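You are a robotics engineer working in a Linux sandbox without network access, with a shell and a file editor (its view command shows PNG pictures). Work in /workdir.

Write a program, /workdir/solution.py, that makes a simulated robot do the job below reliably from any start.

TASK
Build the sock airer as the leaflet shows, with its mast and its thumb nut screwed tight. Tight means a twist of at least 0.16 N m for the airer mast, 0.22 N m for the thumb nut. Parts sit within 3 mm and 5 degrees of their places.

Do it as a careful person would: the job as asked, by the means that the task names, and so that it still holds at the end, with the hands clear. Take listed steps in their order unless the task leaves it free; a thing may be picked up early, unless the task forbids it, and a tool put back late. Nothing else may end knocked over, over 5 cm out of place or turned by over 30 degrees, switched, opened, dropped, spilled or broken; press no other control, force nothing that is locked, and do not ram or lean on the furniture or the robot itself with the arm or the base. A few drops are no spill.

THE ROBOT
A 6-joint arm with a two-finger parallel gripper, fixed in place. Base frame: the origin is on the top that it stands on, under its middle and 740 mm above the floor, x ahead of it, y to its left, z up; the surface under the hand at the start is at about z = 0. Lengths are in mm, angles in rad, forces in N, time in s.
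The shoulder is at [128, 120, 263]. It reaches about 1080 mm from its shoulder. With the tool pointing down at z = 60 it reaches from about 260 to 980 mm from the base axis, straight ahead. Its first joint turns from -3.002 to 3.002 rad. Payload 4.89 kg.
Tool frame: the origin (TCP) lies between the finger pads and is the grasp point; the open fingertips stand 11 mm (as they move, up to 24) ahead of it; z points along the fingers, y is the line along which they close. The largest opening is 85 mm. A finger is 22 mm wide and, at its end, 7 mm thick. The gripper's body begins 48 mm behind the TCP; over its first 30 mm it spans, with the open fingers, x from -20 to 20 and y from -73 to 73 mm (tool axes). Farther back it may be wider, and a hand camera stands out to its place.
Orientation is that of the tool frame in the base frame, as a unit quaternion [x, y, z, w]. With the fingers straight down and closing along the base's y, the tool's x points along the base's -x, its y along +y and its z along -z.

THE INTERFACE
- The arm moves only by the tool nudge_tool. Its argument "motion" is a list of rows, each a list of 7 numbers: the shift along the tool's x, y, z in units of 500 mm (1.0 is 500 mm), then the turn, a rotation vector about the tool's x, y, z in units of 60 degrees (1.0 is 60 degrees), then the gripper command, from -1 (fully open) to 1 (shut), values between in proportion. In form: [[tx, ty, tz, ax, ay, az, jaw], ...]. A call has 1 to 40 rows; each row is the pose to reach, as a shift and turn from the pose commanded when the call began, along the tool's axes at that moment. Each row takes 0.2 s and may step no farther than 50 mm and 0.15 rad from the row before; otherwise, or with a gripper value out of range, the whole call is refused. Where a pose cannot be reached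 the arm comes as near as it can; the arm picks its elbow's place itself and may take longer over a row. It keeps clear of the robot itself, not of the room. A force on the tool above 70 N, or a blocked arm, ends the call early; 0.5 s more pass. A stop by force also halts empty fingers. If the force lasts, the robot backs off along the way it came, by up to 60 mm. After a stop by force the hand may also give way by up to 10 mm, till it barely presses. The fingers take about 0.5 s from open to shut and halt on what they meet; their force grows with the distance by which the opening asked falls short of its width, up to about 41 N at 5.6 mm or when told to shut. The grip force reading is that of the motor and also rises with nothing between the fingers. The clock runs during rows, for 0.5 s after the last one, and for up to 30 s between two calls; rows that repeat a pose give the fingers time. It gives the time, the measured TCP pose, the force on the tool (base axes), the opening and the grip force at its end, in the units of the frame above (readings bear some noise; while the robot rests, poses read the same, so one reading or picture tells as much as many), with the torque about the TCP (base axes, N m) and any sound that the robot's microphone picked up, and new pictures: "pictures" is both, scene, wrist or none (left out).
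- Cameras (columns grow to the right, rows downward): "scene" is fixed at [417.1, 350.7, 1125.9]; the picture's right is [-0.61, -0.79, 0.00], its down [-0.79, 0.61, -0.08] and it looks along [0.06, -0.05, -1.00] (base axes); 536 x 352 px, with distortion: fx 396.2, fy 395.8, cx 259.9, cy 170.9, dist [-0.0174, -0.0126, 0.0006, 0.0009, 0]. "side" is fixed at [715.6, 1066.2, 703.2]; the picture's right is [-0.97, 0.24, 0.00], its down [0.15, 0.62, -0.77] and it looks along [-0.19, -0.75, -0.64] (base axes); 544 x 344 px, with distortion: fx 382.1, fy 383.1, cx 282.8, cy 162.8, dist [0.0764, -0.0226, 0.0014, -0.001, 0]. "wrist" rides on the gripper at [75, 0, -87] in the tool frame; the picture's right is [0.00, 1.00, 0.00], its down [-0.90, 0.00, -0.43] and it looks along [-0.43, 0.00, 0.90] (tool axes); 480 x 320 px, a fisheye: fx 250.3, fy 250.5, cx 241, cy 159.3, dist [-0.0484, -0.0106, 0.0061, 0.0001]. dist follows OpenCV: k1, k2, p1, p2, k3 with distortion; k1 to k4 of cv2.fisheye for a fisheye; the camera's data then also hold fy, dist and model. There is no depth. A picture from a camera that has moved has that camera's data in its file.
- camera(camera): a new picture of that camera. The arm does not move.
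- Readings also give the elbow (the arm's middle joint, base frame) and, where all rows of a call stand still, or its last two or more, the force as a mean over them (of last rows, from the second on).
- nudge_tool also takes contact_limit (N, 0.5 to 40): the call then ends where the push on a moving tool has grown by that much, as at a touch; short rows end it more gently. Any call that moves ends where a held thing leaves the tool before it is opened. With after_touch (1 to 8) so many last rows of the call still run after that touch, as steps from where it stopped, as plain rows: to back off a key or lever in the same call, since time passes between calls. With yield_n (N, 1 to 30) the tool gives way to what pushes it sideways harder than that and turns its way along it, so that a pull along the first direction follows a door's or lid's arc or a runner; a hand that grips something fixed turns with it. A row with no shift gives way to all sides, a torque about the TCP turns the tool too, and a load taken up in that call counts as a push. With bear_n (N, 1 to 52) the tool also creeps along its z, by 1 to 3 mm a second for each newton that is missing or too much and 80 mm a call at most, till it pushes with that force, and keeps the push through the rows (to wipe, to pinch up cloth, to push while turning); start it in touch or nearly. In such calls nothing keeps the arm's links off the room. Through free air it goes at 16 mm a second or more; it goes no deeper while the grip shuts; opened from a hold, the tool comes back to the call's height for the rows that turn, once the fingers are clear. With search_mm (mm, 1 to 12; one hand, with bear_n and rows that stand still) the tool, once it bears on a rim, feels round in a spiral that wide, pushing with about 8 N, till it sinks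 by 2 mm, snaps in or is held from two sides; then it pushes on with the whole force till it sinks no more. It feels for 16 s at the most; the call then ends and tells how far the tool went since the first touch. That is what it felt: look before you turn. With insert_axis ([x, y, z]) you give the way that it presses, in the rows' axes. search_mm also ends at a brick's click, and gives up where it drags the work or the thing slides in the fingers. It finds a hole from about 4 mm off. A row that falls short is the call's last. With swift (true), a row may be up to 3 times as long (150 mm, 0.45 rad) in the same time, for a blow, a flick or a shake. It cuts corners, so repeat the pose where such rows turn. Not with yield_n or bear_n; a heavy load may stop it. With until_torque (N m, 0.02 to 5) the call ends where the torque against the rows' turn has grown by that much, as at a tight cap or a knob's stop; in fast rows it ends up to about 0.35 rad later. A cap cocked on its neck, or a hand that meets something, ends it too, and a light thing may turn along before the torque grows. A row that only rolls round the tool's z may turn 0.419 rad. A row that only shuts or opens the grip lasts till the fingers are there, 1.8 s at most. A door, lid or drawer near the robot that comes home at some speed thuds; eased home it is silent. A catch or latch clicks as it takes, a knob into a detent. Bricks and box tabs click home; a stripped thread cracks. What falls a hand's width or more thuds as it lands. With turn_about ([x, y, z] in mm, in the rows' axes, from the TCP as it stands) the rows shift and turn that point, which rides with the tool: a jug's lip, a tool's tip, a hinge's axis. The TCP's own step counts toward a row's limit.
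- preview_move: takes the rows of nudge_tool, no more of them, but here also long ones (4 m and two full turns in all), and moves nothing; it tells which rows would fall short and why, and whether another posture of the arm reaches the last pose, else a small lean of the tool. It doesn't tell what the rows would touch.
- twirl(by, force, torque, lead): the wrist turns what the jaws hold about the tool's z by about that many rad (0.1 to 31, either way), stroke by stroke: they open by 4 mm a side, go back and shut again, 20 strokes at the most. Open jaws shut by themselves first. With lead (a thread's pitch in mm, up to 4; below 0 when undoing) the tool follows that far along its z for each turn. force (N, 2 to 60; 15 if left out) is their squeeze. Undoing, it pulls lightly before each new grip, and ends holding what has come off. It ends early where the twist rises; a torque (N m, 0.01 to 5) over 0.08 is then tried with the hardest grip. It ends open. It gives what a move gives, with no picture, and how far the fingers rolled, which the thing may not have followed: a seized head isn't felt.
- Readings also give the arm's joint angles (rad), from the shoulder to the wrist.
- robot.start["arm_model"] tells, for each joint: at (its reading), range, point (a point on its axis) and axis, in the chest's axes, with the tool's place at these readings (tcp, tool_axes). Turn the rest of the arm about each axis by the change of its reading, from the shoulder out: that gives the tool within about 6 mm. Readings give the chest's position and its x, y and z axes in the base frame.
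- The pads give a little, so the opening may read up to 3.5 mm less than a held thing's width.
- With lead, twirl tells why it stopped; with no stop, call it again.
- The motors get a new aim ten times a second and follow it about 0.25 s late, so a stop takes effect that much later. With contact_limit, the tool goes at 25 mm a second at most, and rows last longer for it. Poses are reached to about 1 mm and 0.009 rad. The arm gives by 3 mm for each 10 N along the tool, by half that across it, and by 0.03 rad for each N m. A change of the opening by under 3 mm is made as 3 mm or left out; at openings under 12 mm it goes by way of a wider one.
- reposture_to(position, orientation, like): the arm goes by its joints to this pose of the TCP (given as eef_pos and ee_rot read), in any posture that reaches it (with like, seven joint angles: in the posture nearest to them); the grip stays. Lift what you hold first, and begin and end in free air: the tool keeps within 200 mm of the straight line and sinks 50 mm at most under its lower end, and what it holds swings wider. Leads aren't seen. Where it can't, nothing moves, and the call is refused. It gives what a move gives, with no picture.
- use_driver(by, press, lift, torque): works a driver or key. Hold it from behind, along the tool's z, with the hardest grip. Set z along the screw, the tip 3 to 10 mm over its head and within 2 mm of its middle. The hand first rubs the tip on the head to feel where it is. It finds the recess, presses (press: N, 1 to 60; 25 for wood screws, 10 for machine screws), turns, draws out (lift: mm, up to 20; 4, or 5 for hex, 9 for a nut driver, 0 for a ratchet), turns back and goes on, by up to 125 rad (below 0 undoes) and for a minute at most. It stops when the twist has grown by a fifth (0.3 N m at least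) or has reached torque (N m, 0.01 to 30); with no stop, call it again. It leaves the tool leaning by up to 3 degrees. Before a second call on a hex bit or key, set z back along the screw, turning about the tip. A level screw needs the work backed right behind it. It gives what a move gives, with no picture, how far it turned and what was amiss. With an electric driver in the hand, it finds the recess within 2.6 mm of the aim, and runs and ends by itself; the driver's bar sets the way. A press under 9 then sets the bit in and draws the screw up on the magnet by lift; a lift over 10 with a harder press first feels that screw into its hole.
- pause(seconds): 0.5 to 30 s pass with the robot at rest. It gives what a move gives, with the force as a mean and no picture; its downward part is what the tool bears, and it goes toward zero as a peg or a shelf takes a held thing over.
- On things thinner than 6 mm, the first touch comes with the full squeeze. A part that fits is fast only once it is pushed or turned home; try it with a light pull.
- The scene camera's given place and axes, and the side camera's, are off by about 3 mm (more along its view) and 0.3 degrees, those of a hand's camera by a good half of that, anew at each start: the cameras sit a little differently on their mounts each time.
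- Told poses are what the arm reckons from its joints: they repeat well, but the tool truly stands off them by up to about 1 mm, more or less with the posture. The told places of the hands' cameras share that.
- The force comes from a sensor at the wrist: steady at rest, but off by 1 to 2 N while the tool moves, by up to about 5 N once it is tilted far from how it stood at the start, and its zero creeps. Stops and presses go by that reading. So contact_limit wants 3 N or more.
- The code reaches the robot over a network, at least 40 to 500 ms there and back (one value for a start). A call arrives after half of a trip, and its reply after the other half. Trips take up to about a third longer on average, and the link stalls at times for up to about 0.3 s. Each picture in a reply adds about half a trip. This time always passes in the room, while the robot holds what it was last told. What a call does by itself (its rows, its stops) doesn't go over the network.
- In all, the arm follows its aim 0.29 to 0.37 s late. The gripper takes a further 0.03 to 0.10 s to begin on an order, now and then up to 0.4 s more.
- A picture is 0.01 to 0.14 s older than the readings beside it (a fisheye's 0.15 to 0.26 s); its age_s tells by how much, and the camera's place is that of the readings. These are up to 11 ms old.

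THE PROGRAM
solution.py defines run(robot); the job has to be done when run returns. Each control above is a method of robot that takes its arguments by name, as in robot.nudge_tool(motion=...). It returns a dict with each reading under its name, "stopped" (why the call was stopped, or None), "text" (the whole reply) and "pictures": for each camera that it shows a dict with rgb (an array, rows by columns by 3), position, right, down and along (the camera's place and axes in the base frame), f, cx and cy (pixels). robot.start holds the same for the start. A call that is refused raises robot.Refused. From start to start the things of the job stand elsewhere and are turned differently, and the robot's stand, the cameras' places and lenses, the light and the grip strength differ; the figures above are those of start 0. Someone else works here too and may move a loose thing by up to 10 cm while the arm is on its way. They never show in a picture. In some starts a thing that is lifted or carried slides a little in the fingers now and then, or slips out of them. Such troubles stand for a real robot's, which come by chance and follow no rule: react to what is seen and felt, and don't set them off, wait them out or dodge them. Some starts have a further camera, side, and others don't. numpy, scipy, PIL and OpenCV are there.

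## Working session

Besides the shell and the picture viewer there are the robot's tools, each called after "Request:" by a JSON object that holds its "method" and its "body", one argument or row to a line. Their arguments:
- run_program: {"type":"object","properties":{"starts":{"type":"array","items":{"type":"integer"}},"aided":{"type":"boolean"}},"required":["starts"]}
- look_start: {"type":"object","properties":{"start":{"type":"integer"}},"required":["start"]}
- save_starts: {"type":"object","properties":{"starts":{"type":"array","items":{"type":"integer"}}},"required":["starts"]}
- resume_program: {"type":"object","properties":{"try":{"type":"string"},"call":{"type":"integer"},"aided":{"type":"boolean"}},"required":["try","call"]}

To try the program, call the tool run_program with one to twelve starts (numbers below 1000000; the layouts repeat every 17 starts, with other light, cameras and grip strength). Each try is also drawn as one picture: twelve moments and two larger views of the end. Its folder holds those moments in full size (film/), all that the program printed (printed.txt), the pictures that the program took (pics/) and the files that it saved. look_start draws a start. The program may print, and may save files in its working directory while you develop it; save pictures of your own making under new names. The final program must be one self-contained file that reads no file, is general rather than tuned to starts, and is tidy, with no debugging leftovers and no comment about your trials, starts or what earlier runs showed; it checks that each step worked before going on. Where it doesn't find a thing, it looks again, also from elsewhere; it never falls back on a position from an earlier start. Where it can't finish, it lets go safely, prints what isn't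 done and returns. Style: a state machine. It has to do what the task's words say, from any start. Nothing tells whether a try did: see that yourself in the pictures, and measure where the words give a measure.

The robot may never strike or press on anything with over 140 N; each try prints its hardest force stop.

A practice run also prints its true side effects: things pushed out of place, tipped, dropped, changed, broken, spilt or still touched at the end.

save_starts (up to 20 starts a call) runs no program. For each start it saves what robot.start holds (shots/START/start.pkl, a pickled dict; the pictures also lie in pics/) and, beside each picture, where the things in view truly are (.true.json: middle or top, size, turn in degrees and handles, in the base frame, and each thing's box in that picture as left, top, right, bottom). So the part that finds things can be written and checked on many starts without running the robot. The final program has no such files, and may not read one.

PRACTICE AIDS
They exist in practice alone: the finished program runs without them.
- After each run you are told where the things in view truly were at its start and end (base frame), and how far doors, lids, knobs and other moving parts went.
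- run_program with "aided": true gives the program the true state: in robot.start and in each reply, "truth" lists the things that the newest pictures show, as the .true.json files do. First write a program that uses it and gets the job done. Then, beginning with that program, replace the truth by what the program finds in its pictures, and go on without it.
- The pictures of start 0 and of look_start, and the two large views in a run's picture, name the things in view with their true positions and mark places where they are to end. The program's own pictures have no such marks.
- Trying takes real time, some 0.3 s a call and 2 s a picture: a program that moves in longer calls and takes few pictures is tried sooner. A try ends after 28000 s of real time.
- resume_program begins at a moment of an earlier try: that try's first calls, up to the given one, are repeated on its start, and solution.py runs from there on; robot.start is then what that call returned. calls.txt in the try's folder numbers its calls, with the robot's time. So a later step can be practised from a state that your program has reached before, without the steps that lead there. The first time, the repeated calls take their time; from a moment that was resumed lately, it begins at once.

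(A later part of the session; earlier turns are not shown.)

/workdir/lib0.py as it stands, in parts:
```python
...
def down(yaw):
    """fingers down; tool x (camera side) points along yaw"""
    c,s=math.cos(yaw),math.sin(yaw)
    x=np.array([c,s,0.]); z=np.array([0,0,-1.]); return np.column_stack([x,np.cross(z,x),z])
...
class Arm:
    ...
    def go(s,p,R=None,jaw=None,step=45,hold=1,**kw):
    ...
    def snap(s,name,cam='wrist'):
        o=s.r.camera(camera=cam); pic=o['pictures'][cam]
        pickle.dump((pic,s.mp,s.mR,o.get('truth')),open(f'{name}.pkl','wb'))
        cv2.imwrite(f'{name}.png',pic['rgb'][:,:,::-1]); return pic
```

Request:
{"method": "run_program", "body": {
  "starts": [2],
  "aided": true
}}

```text
start 2: the program ran to its end; ended at 18 s after 15 calls; force stops 1, the hardest at 70 N; side effects: none; picture: runs/002_start2/film.png
truly, at the start (base frame, mm): airer foot middle [681.0, 213.0, 25.0], turned 77.0 degrees; drip dish middle [439.0, 309.0, 11.0], turned -110.0 degrees; slotted crown middle [713.0, 552.0, 12.0], turned -4.0 degrees; airer arm middle [879.0, 361.0, 34.0], turned -45.0 degrees; airer arm middle [849.0, 332.0, 34.0], turned -45.0 degrees; airer arm middle [820.0, 302.0, 34.0], turned -45.0 degrees; airer arm middle [511.0, -6.0, 34.0], turned -45.0 degrees; airer arm middle [482.0, -36.0, 34.0], turned -45.0 degrees; airer arm middle [452.0, -66.0, 34.0], turned -45.0 degrees; locking disc middle [618.0, 44.0, 4.0], turned -134.0 degrees; airer mast middle [457.0, 98.0, 15.0], turned -136.0 degrees; thumb nut middle [337.0, 205.0, 13.0], turned -46.0 degrees; wool rinse flask cap middle [512.0, -330.0, 177.0], turned -133.0 degrees; wool rinse flask middle [512.0, -330.0, 93.0], turned -133.0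 degrees; washing line carton middle [419.0, -424.0, 40.0], turned -133.0 degrees; sock airer leaflet middle [807.0, 3.0, 133.0], turned -134.0 degrees
truly, at the end (base frame, mm): airer foot middle [681.0, 213.0, 25.0], turned 77.0 degrees; drip dish middle [439.0, 309.0, 11.0], turned -110.0 degrees; slotted crown middle [713.0, 552.0, 12.0], turned -4.0 degrees; airer arm middle [879.0, 361.0, 34.0], turned -45.0 degrees; airer arm middle [849.0, 332.0, 34.0], turned -45.0 degrees; airer arm middle [820.0, 302.0, 34.0], turned -45.0 degrees; airer arm middle [511.0, -6.0, 34.0], turned -45.0 degrees; airer arm middle [482.0, -36.0, 34.0], turned -45.0 degrees; airer arm middle [452.0, -66.0, 34.0], turned -45.0 degrees; locking disc middle [618.0, 44.0, 4.0], turned -134.0 degrees; airer mast middle [457.0, 98.0, 15.0], turned -136.0 degrees; thumb nut middle [337.0, 205.0, 13.0], turned -46.0 degrees; sock airer leaflet middle [807.0, 3.0, 133.0], turned -134.0 degrees; sock clip pot cap middle [1152.0, 322.0, 52.0], turned -137.0 degrees; sock clip pot middle [1152.0, 322.0, 28.0], turned -137.0 degrees
orce: [1.3, -1.7, 1.7]
torque: [0.24, 0.22, 0.03]
gripper_width: 85.3
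gripper_force: 0.1
joint angles: [-0.072, 0.464, 0.0, 2.155, 3.519, 2.147, -2.731]
elbow: [250.0, -7.0, 643.0]
joints allow a turn about the tool's z of: [5.76, -0.175]
chest position: [-0.1, 0.0, 263.1]
chest axes: [[1.0, -0.0001, 0.0], [0.0001, 1.0, 0.0], [0.0, 0.0, 1.0]]
stops so far: 1, the hardest at 70 N
[624.03495783  -1.03397942 119.95713106] [[-1.47506786e-02 -6.94658370e-01  7.19188547e-01]
 [ 1.42445647e-02 -7.19339800e-01 -6.94512307e-01]
 [ 9.99789733e-01 -1.73472348e-17  2.05058563e-02]]
4 [635.85354411 -12.44705553 164.36858562]
time: 13.0
eef_pos: [635.5, -12.7, 164.3]
ee_rot: [0.809, -0.326, 0.454, 0.183]
contact_force: [1.2, -1.9, 2.0]
torque: [0.27, 0.21, 0.06]
gripper_width: 85.3
gripper_force: 0.0
joint angles: [-0.009, 0.677, 0.0, 2.22, 3.768, 2.197, -2.683]
elbow: [326.0, 5.1, 594.0]
joints allow a turn about the tool's z of: [5.585, -0.349]
chest position: [-0.1, 0.0, 263.1]
chest axes: [[1.0, 0.0, 0.0], [0.0, 1.0, 0.0], [0.0, 0.0, 1.0]]
stops so far: 1, the hardest at 70 N
[714.34054599  92.48019462 119.95713106] [[-1.47506786e-02 -6.94658370e-01  7.19188547e-01]
 [ 1.42445647e-02 -7.19339800e-01 -6.94512307e-01]
 [ 9.99789733e-01 -1.73472348e-17  2.05058563e-02]]
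5 [726.15913227  81.06711851 164.36858562]
time: 15.1
eef_pos: [725.5, 81.6, 164.6]
ee_rot: [0.809, -0.327, 0.454, 0.184]
contact_force: [1.0, -2.3, 1.3]
torque: [0.25, 0.13, 0.12]
gripper_width: 85.3
gripper_force: 0.1
joint angles: [0.169, 0.766, 0.0, 1.895, 3.431, 2.328, -2.525]
elbow: [349.1, 57.2, 569.0]
joints allow a turn about the tool's z of: [5.585, -0.524]
chest position: [-0.1, 0.0, 263.1]
chest axes: [[1.0, 0.0001, 0.0], [-0.0001, 1.0, 0.0], [0.0, 0.0, 1.0]]
stops so far: 1, the hardest at 70 N
[804.64613415 185.99436866 119.95713106] [[-1.47506786e-02 -6.94658370e-01  7.19188547e-01]
 [ 1.42445647e-02 -7.19339800e-01 -6.94512307e-01]
 [ 9.99789733e-01 -1.73472348e-17  2.05058563e-02]]
6 [816.46472043 174.58129256 164.36858562]
time: 17.3
eef_pos: [816.1, 174.8, 164.8]
ee_rot: [0.809, -0.326, 0.453, 0.183]
contact_force: [0.5, -2.5, 1.8]
torque: [0.29, 0.13, 0.19]
gripper_width: 85.3
gripper_force: 0.1
joint angles: [0.286, 0.913, 0.0, 1.51, 3.101, 2.405, -2.402]
elbow: [381.0, 102.0, 522.8]
joints allow a turn about the tool's z of: [5.411, -0.524]
chest position: [-0.1, 0.0, 263.1]
chest axes: [[1.0, 0.0001, 0.0], [-0.0001, 1.0, 0.0], [0.0, 0.0, 1.0]]
stops so far: 1, the hardest at 70 N
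```

```bash
cd /workdir; ls runs/002_start2 runs/002_start2/*/; cat runs/002_start2/calls.txt | cut -c1-200; grep -n -B3 -A8 STOP runs/002_start2/printed.txt | head -40; python3 -c "
import cv2,numpy as np,glob
fs=sorted(glob.glob('runs/002_start2/**/leaf?.png',recursive=True)); print(fs)
for i,f in enumerate(fs):
    cv2.imwrite(f'v/leaf{i}.png',cv2.resize(cv2.imread(f),None,fx=3,fy=3,interpolation=cv2.INTER_CUBIC))
"
```

```text
runs/002_start2:
calls.txt
film
film.png
leaf0.pkl
leaf0.png
leaf1.pkl
leaf1.png
leaf2.pkl
leaf2.png
leaf3.pkl
leaf3.png
leaf4.pkl
leaf4.png
leaf5.pkl
leaf5.png
leaf6.pkl
leaf6.png
pics
printed.txt
solution.py

runs/002_start2/film/:
00_0s.png
01_0s.png
02_7s.png
03_7s.png
04_7s.png
05_7s.png
06_13s.png
07_13s.png
08_13s.png
09_13s.png
10_18s.png
11_18s.png

runs/002_start2/pics/:
000_scene.json
000_scene.png
000_side.json
000_side.png
000_wrist.json
000_wrist.png
003_wrist.json
003_wrist.png
006_wrist.json
006_wrist.png
008_wrist.json
008_wrist.png
010_wrist.json
010_wrist.png
013_wrist.json
013_wrist.png
015_wrist.json
015_wrist.png
017_wrist.json
017_wrist.png
1 1.2 s nudge_tool
2 4.3 s reposture_to
3 4.5 s camera
4 6.6 s nudge_tool
5 6.8 s camera
6 8.7 s nudge_tool
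7 9.0 s camera
8 10.8 s nudge_tool
9 11.1 s camera
10 13.0 s nudge_tool
11 13.3 s camera
12 15.1 s nudge_tool
13 15.4 s camera
14 17.3 s nudge_tool
15 17.5 s camera
1-<class 'list'>
2-[-0.69465837 -0.7193398   0.        ] [-0.7193398   0.69465837  0.        ]
3:STOP stopped in row 3: the force on the tool passed its limit at 70 N (the readings are from after the stop); the commanded pose is now the measured one
4-[648.19379222 156.35737223 183.55204553] [[-1.47506786e-02 -6.94658370e-01  7.19188547e-01]
5- [ 1.42445647e-02 -7.19339800e-01 -6.94512307e-01]
6- [ 9.99789733e-01 -1.73472348e-17  2.05058563e-02]]
7-0 [689.13674513 116.81922219 274.63184888]
8-time: 4.3
9-eef_pos: [689.3, 116.9, 274.2]
10-ee_rot: [0.807, -0.329, 0.454, 0.185]
11-contact_force: [1.4, -2.2, 1.9]
['runs/002_start2/leaf0.png', 'runs/002_start2/leaf1.png', 'runs/002_start2/leaf2.png', 'runs/002_start2/leaf3.png', 'runs/002_start2/leaf4.png', 'runs/002_start2/leaf5.png', 'runs/002_start2/leaf6.png']
```

View /workdir/runs/002_start2/film.png

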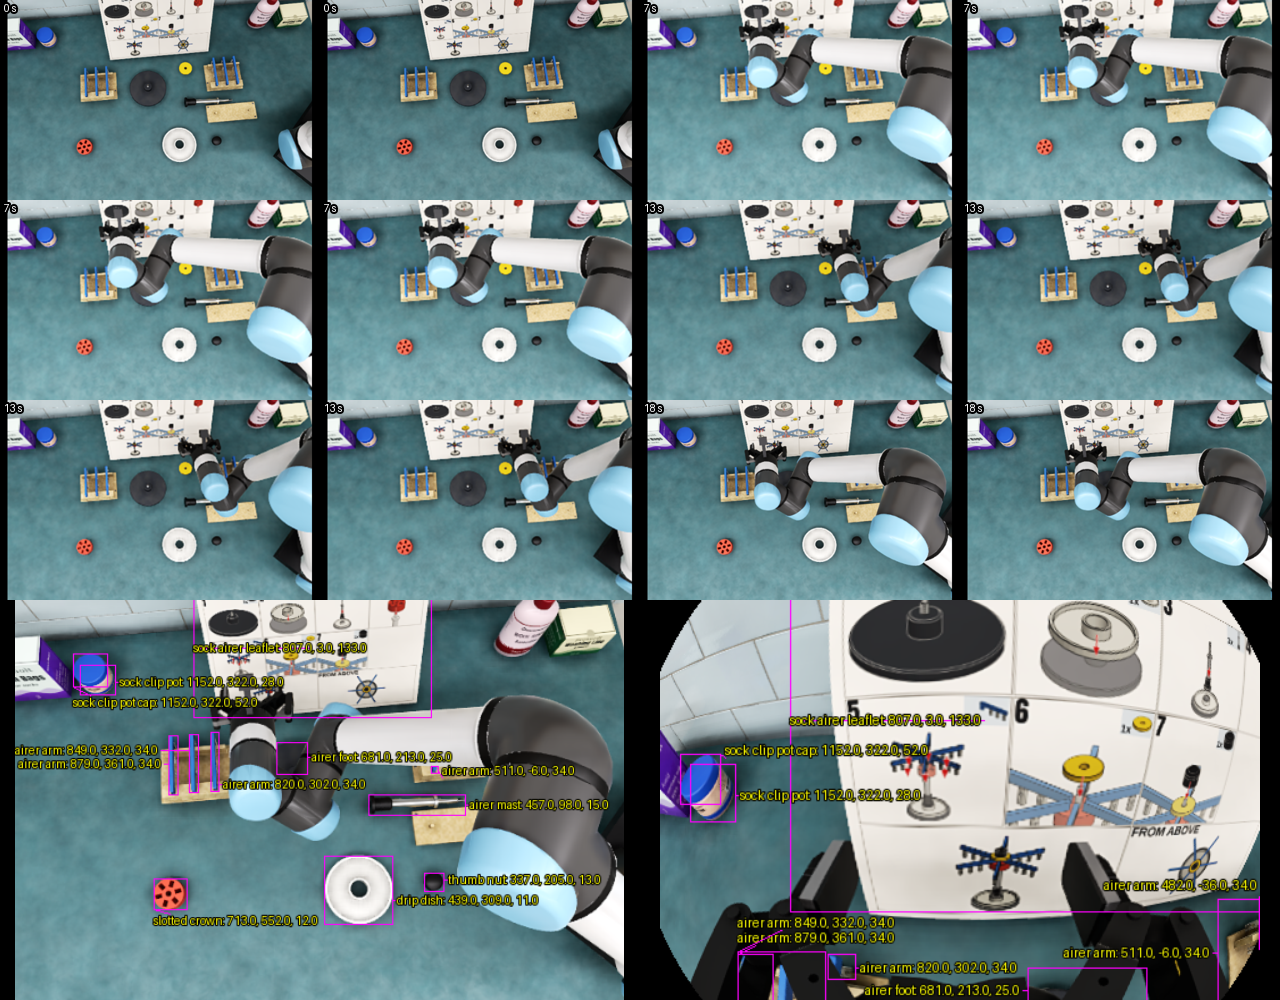

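View /workdir/v/leaf0.png

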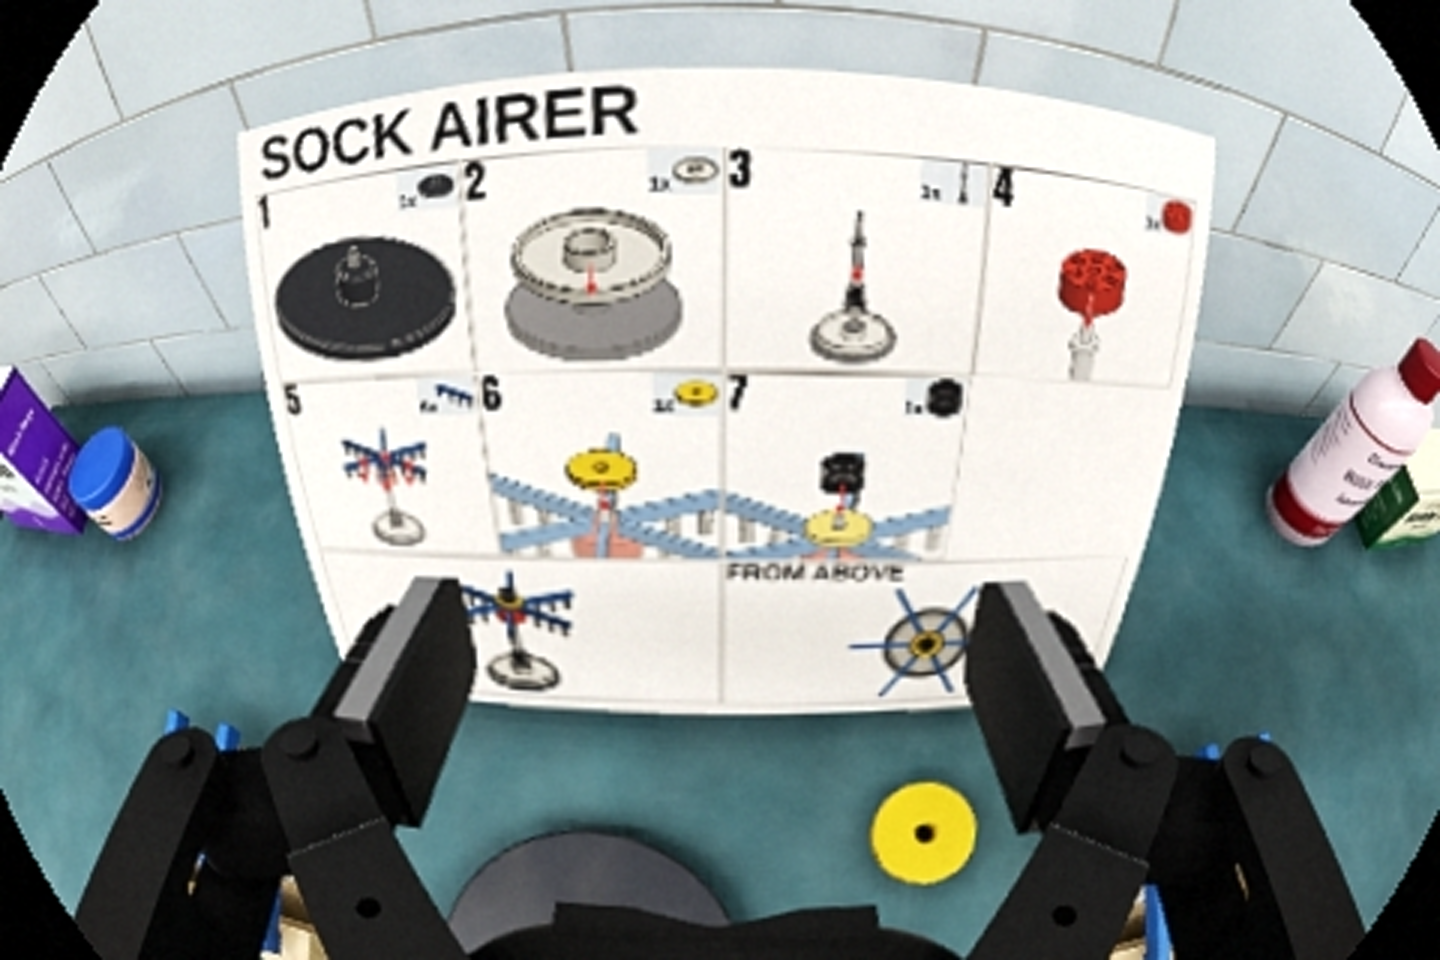

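View /workdir/v/side_0.png

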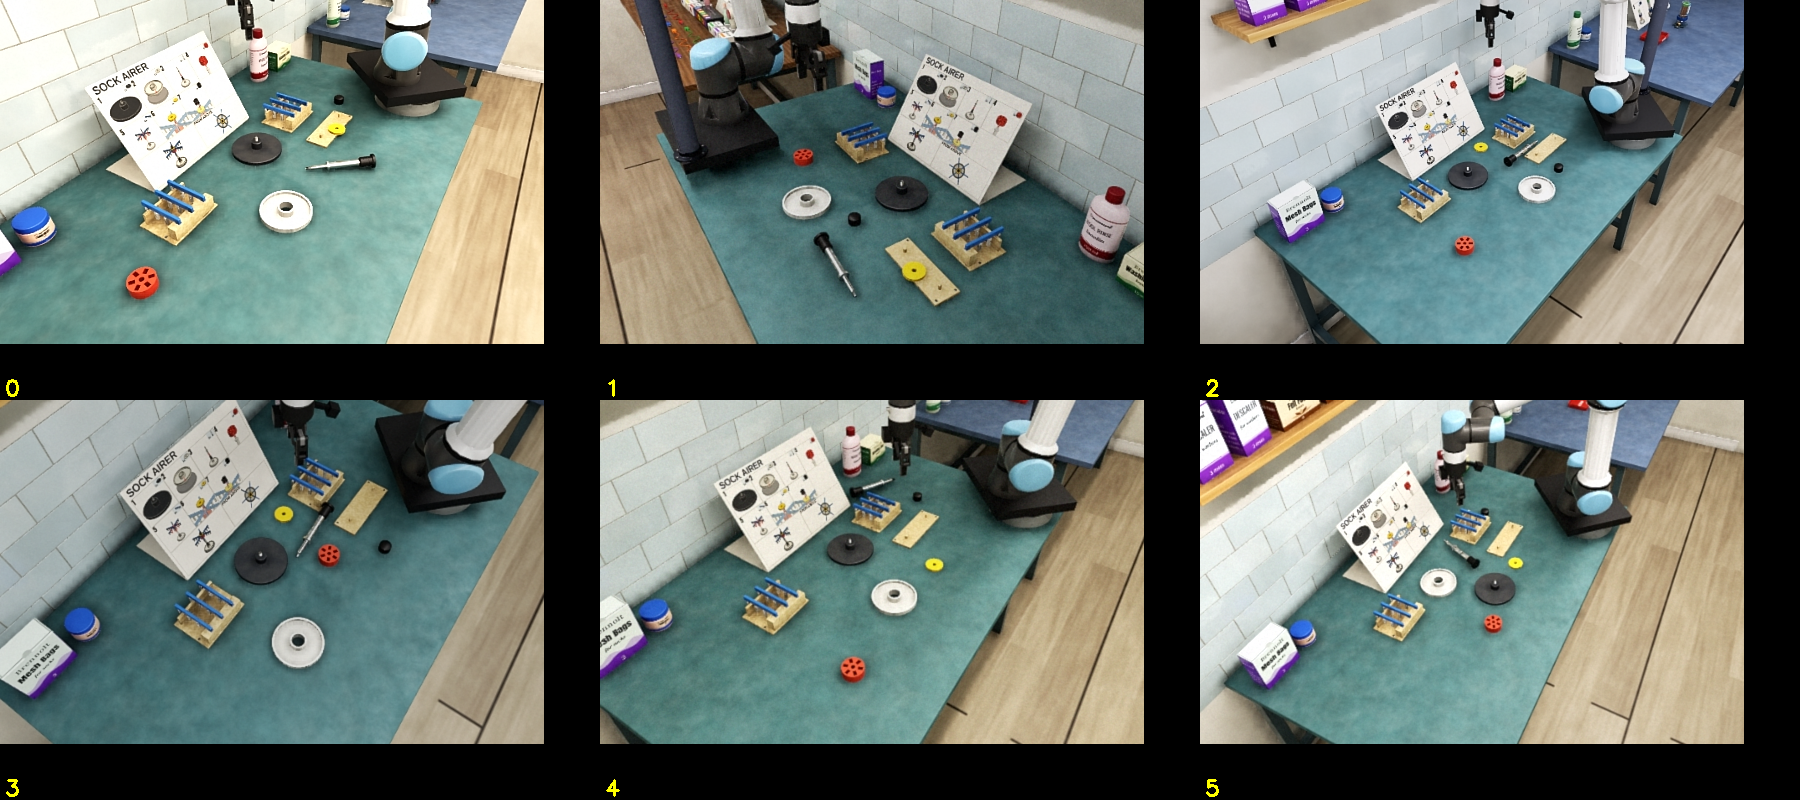

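```bash
cd /workdir; python3 -c "
import cv2,numpy as np
ims=[cv2.resize(cv2.imread(f'runs/002_start2/leaf{i}.png')[0:230,90:390],None,fx=3,fy=3,interpolation=cv2.INTER_CUBIC) for i in (3,1,6,5)]
cv2.imwrite('v/a.png',np.vstack([np.hstack(ims[:2]),np.hstack(ims[2:])]))
"
```

```text
(no output)
```

View /workdir/v/a.png

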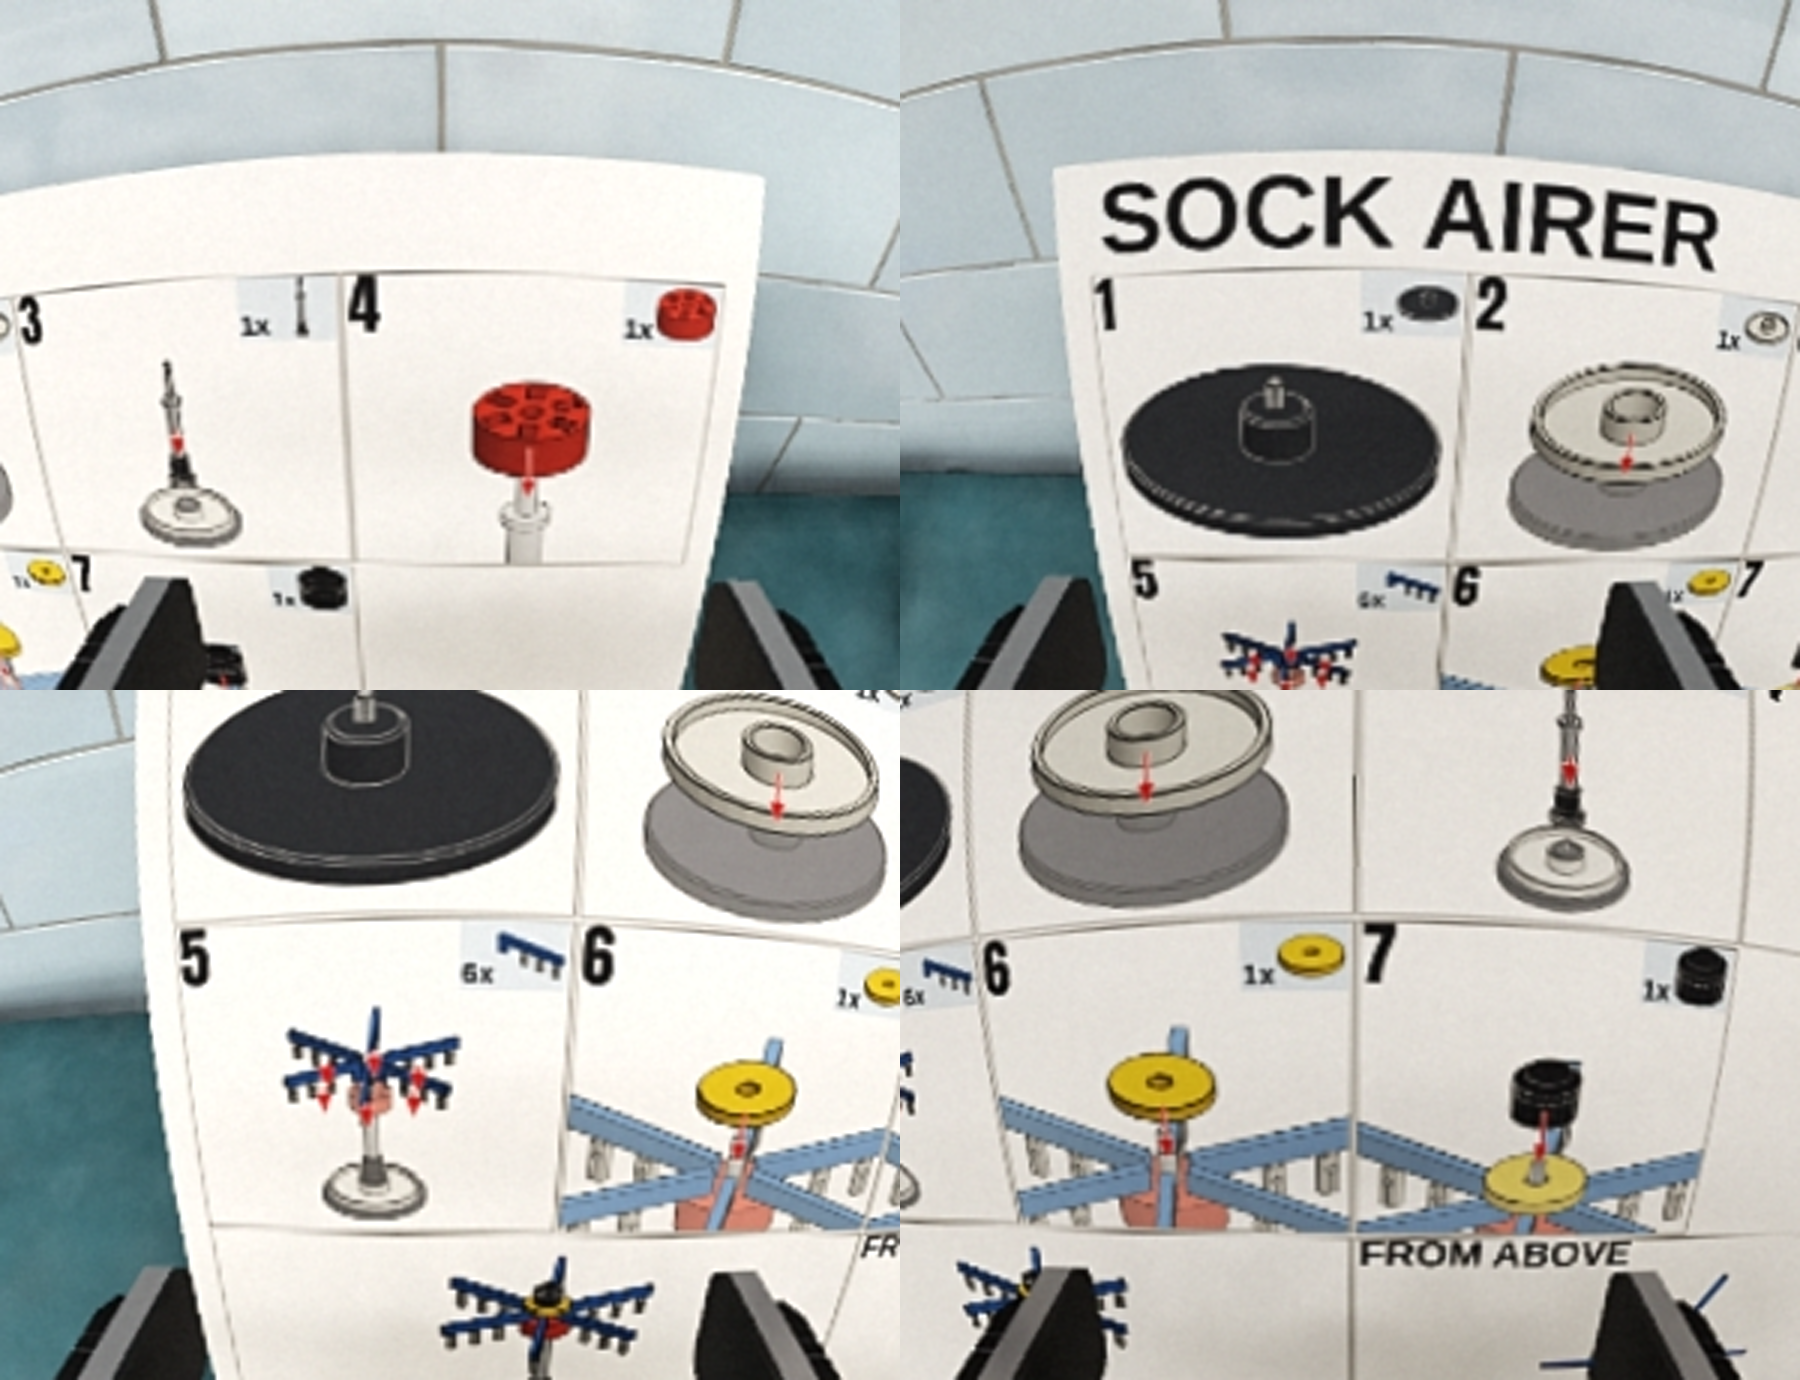

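```bash
cd /workdir; cat > ex2.py <<'EOF'
CAM=np.array([75,0,-87.]); AL=np.array([-0.4313,0,0.9022])
def look(a,name,tgt,az,lean,d):
    """camera on side az of the target; tool leaned by lean (deg) so that the view is flatter"""
    R=down(math.radians(az))@Rot.from_rotvec([0,-math.radians(lean),0]).as_matrix()
    cam=np.array(tgt,float)-R@AL*d
    p=cam-R@CAM
    print(name,p.round(0),(R@AL).round(2))
    hi=np.array([*a.p[:2],max(a.p[2],170)])
    if np.linalg.norm(p[:2]-a.p[:2])>60:
        a.go(hi); a.go([p[0],p[1],max(170,p[2])],R)
    a.go(p,R,hold=2)
    a.snap(name)
def run(robot):
    a=Arm(robot)
    a.go([500,0,250])
    look(a,'armB_top',[482,-36,54],180,-25,130)
    look(a,'armB_a',[452,-66,40],225,20,150)
    look(a,'armB_b',[452,-66,40],225,35,150)
    look(a,'armB_c',[482,-36,40],135,20,170)
    look(a,'mast_top',[457,98,15],135,-25,170)
    look(a,'mast_a',[457,98,15],135,15,170)
    look(a,'mast_b',[515,155,15],90,20,150)
    look(a,'nut_top',[337,205,20],135,-20,130)
    look(a,'nut_a',[337,205,13],90,25,150)
    look(a,'dish_top',[439,309,13],135,-25,140)
    look(a,'dish_a',[439,309,13],135,25,160)
    look(a,'crown_top',[713,552,24],180,-25,120)
    look(a,'crown_a',[713,552,13],180,25,140)
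    look(a,'foot_a',[681,213,30],180,25,160)
    look(a,'foot_top',[681,213,30],180,-25,160)
    look(a,'disc_a',[618,44,4],135,10,150)
    look(a,'board_a',[400,60,4],135,10,190)
EOF
cat lib0.py ex2.py > solution.py
```

```text
(no output)
```

Request:
{"method": "run_program", "body": {
  "starts": [2],
  "aided": true
}}

```text
start 2: the program ran to its end; ended at 89 s after 55 calls; force stops 0; side effects: none; picture: runs/003_start2/film.png
truly, at the start (base frame, mm): airer foot middle [681.0, 213.0, 25.0], turned 77.0 degrees; drip dish middle [439.0, 309.0, 11.0], turned -110.0 degrees; slotted crown middle [713.0, 552.0, 12.0], turned -4.0 degrees; airer arm middle [879.0, 361.0, 34.0], turned -45.0 degrees; airer arm middle [849.0, 332.0, 34.0], turned -45.0 degrees; airer arm middle [820.0, 302.0, 34.0], turned -45.0 degrees; airer arm middle [511.0, -6.0, 34.0], turned -45.0 degrees; airer arm middle [482.0, -36.0, 34.0], turned -45.0 degrees; airer arm middle [452.0, -66.0, 34.0], turned -45.0 degrees; locking disc middle [618.0, 44.0, 4.0], turned -134.0 degrees; airer mast middle [457.0, 98.0, 15.0], turned -136.0 degrees; thumb nut middle [337.0, 205.0, 13.0], turned -46.0 degrees; wool rinse flask cap middle [512.0, -330.0, 177.0], turned -133.0 degrees; wool rinse flask middle [512.0, -330.0, 93.0], turned -133.0 degrees; washing line carton middle [419.0, -424.0, 40.0], turned -133.0 degrees; sock airer leaflet middle [807.0, 3.0, 133.0], turned -134.0 degrees
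truly, at the end (base frame, mm): airer foot middle [681.0, 213.0, 25.0], turned 77.0 degrees; drip dish middle [439.0, 309.0, 11.0], turned -110.0 degrees; slotted crown middle [712.0, 548.0, 12.0], turned -1.0 degrees; airer arm middle [879.0, 361.0, 34.0], turned -45.0 degrees; airer arm middle [849.0, 332.0, 34.0], turned -45.0 degrees; airer arm middle [820.0, 302.0, 34.0], turned -45.0 degrees; airer arm middle [512.0, -7.0, 34.0], turned -45.0 degrees; airer arm middle [482.0, -36.0, 34.0], turned -45.0 degrees; airer arm middle [452.0, -66.0, 34.0], turned -45.0 degrees; locking disc middle [618.0, 44.0, 4.0], turned -134.0 degrees; airer mast middle [457.0, 98.0, 15.0], turned -136.0 degrees; thumb nut middle [337.0, 205.0, 13.0], turned -46.0 degrees
armB_top [512. -36.  73.] [ 0.01 -0.   -1.  ]
armB_a [447. -71.  89.] [ 0.5  0.5 -0.7]
armB_b [438. -80.  86.] [ 0.62  0.62 -0.49]
armB_c [467. -21. 103.] [ 0.5 -0.5 -0.7]
mast_top [478.  77.  74.] [ 0.01 -0.01 -1.  ]
mast_a [446. 109.  80.] [ 0.46 -0.46 -0.76]
mast_b [515. 162.  64.] [-0.   -0.71 -0.7 ]
nut_top [357. 185.  42.] [ 0.07 -0.07 -1.  ]
nut_a [337. 216.  61.] [-0.   -0.77 -0.64]
dish_top [460. 288.  42.] [ 0.01 -0.01 -1.  ]
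dish_a [426. 322.  68.] [ 0.55 -0.55 -0.64]
crown_top [743. 552.  33.] [ 0.01 -0.   -1.  ]
crown_a [710. 552.  55.] [ 0.77 -0.   -0.64]
foot_a [662. 213.  85.] [ 0.77 -0.   -0.64]
foot_top [711. 213.  79.] [ 0.01 -0.   -1.  ]
disc_a [619.  43.  53.] [ 0.41 -0.41 -0.81]
board_a [385.  75.  86.] [ 0.41 -0.41 -0.81]
```

```bash
cd /workdir; cat > mont.py <<'EOF'
import cv2,numpy as np,sys
def mont(files,out,crop=None,scale=2,cols=2):
    ims=[]
    for f in files:
        im=cv2.imread(f) if isinstance(f,str) else f
        if crop: im=im[crop[1]:crop[3],crop[0]:crop[2]]
        im=cv2.resize(im,None,fx=scale,fy=scale,interpolation=cv2.INTER_CUBIC)
        if isinstance(f,str): cv2.putText(im,f.split('/')[-1],(3,14),0,0.5,(255,0,255),1)
        ims.append(im)
    h=max(i.shape[0] for i in ims); w=max(i.shape[1] for i in ims)
    ims=[cv2.copyMakeBorder(i,0,h-i.shape[0],0,w-i.shape[1],0) for i in ims]
    while len(ims)%cols: ims.append(np.zeros_like(ims[0]))
    cv2.imwrite(out,np.vstack([np.hstack(ims[i:i+cols]) for i in range(0,len(ims),cols)]))
EOF
python3 -c "
from mont import *
d='runs/003_start2/'
mont([d+n+'.png' for n in ['armB_top','armB_a','armB_b','armB_c']],'v/a.png',(90,30,390,270),2.6)
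mont([d+n+'.png' for n in ['mast_top','mast_a','mast_b','board_a']],'v/b.png',(70,50,410,250),2.4)
mont([d+n+'.png' for n in ['nut_top','nut_a','crown_top','crown_a','disc_a','foot_a']],'v/c.png',(160,90,320,230),3.5,3)
"
```

```text
(no output)
```

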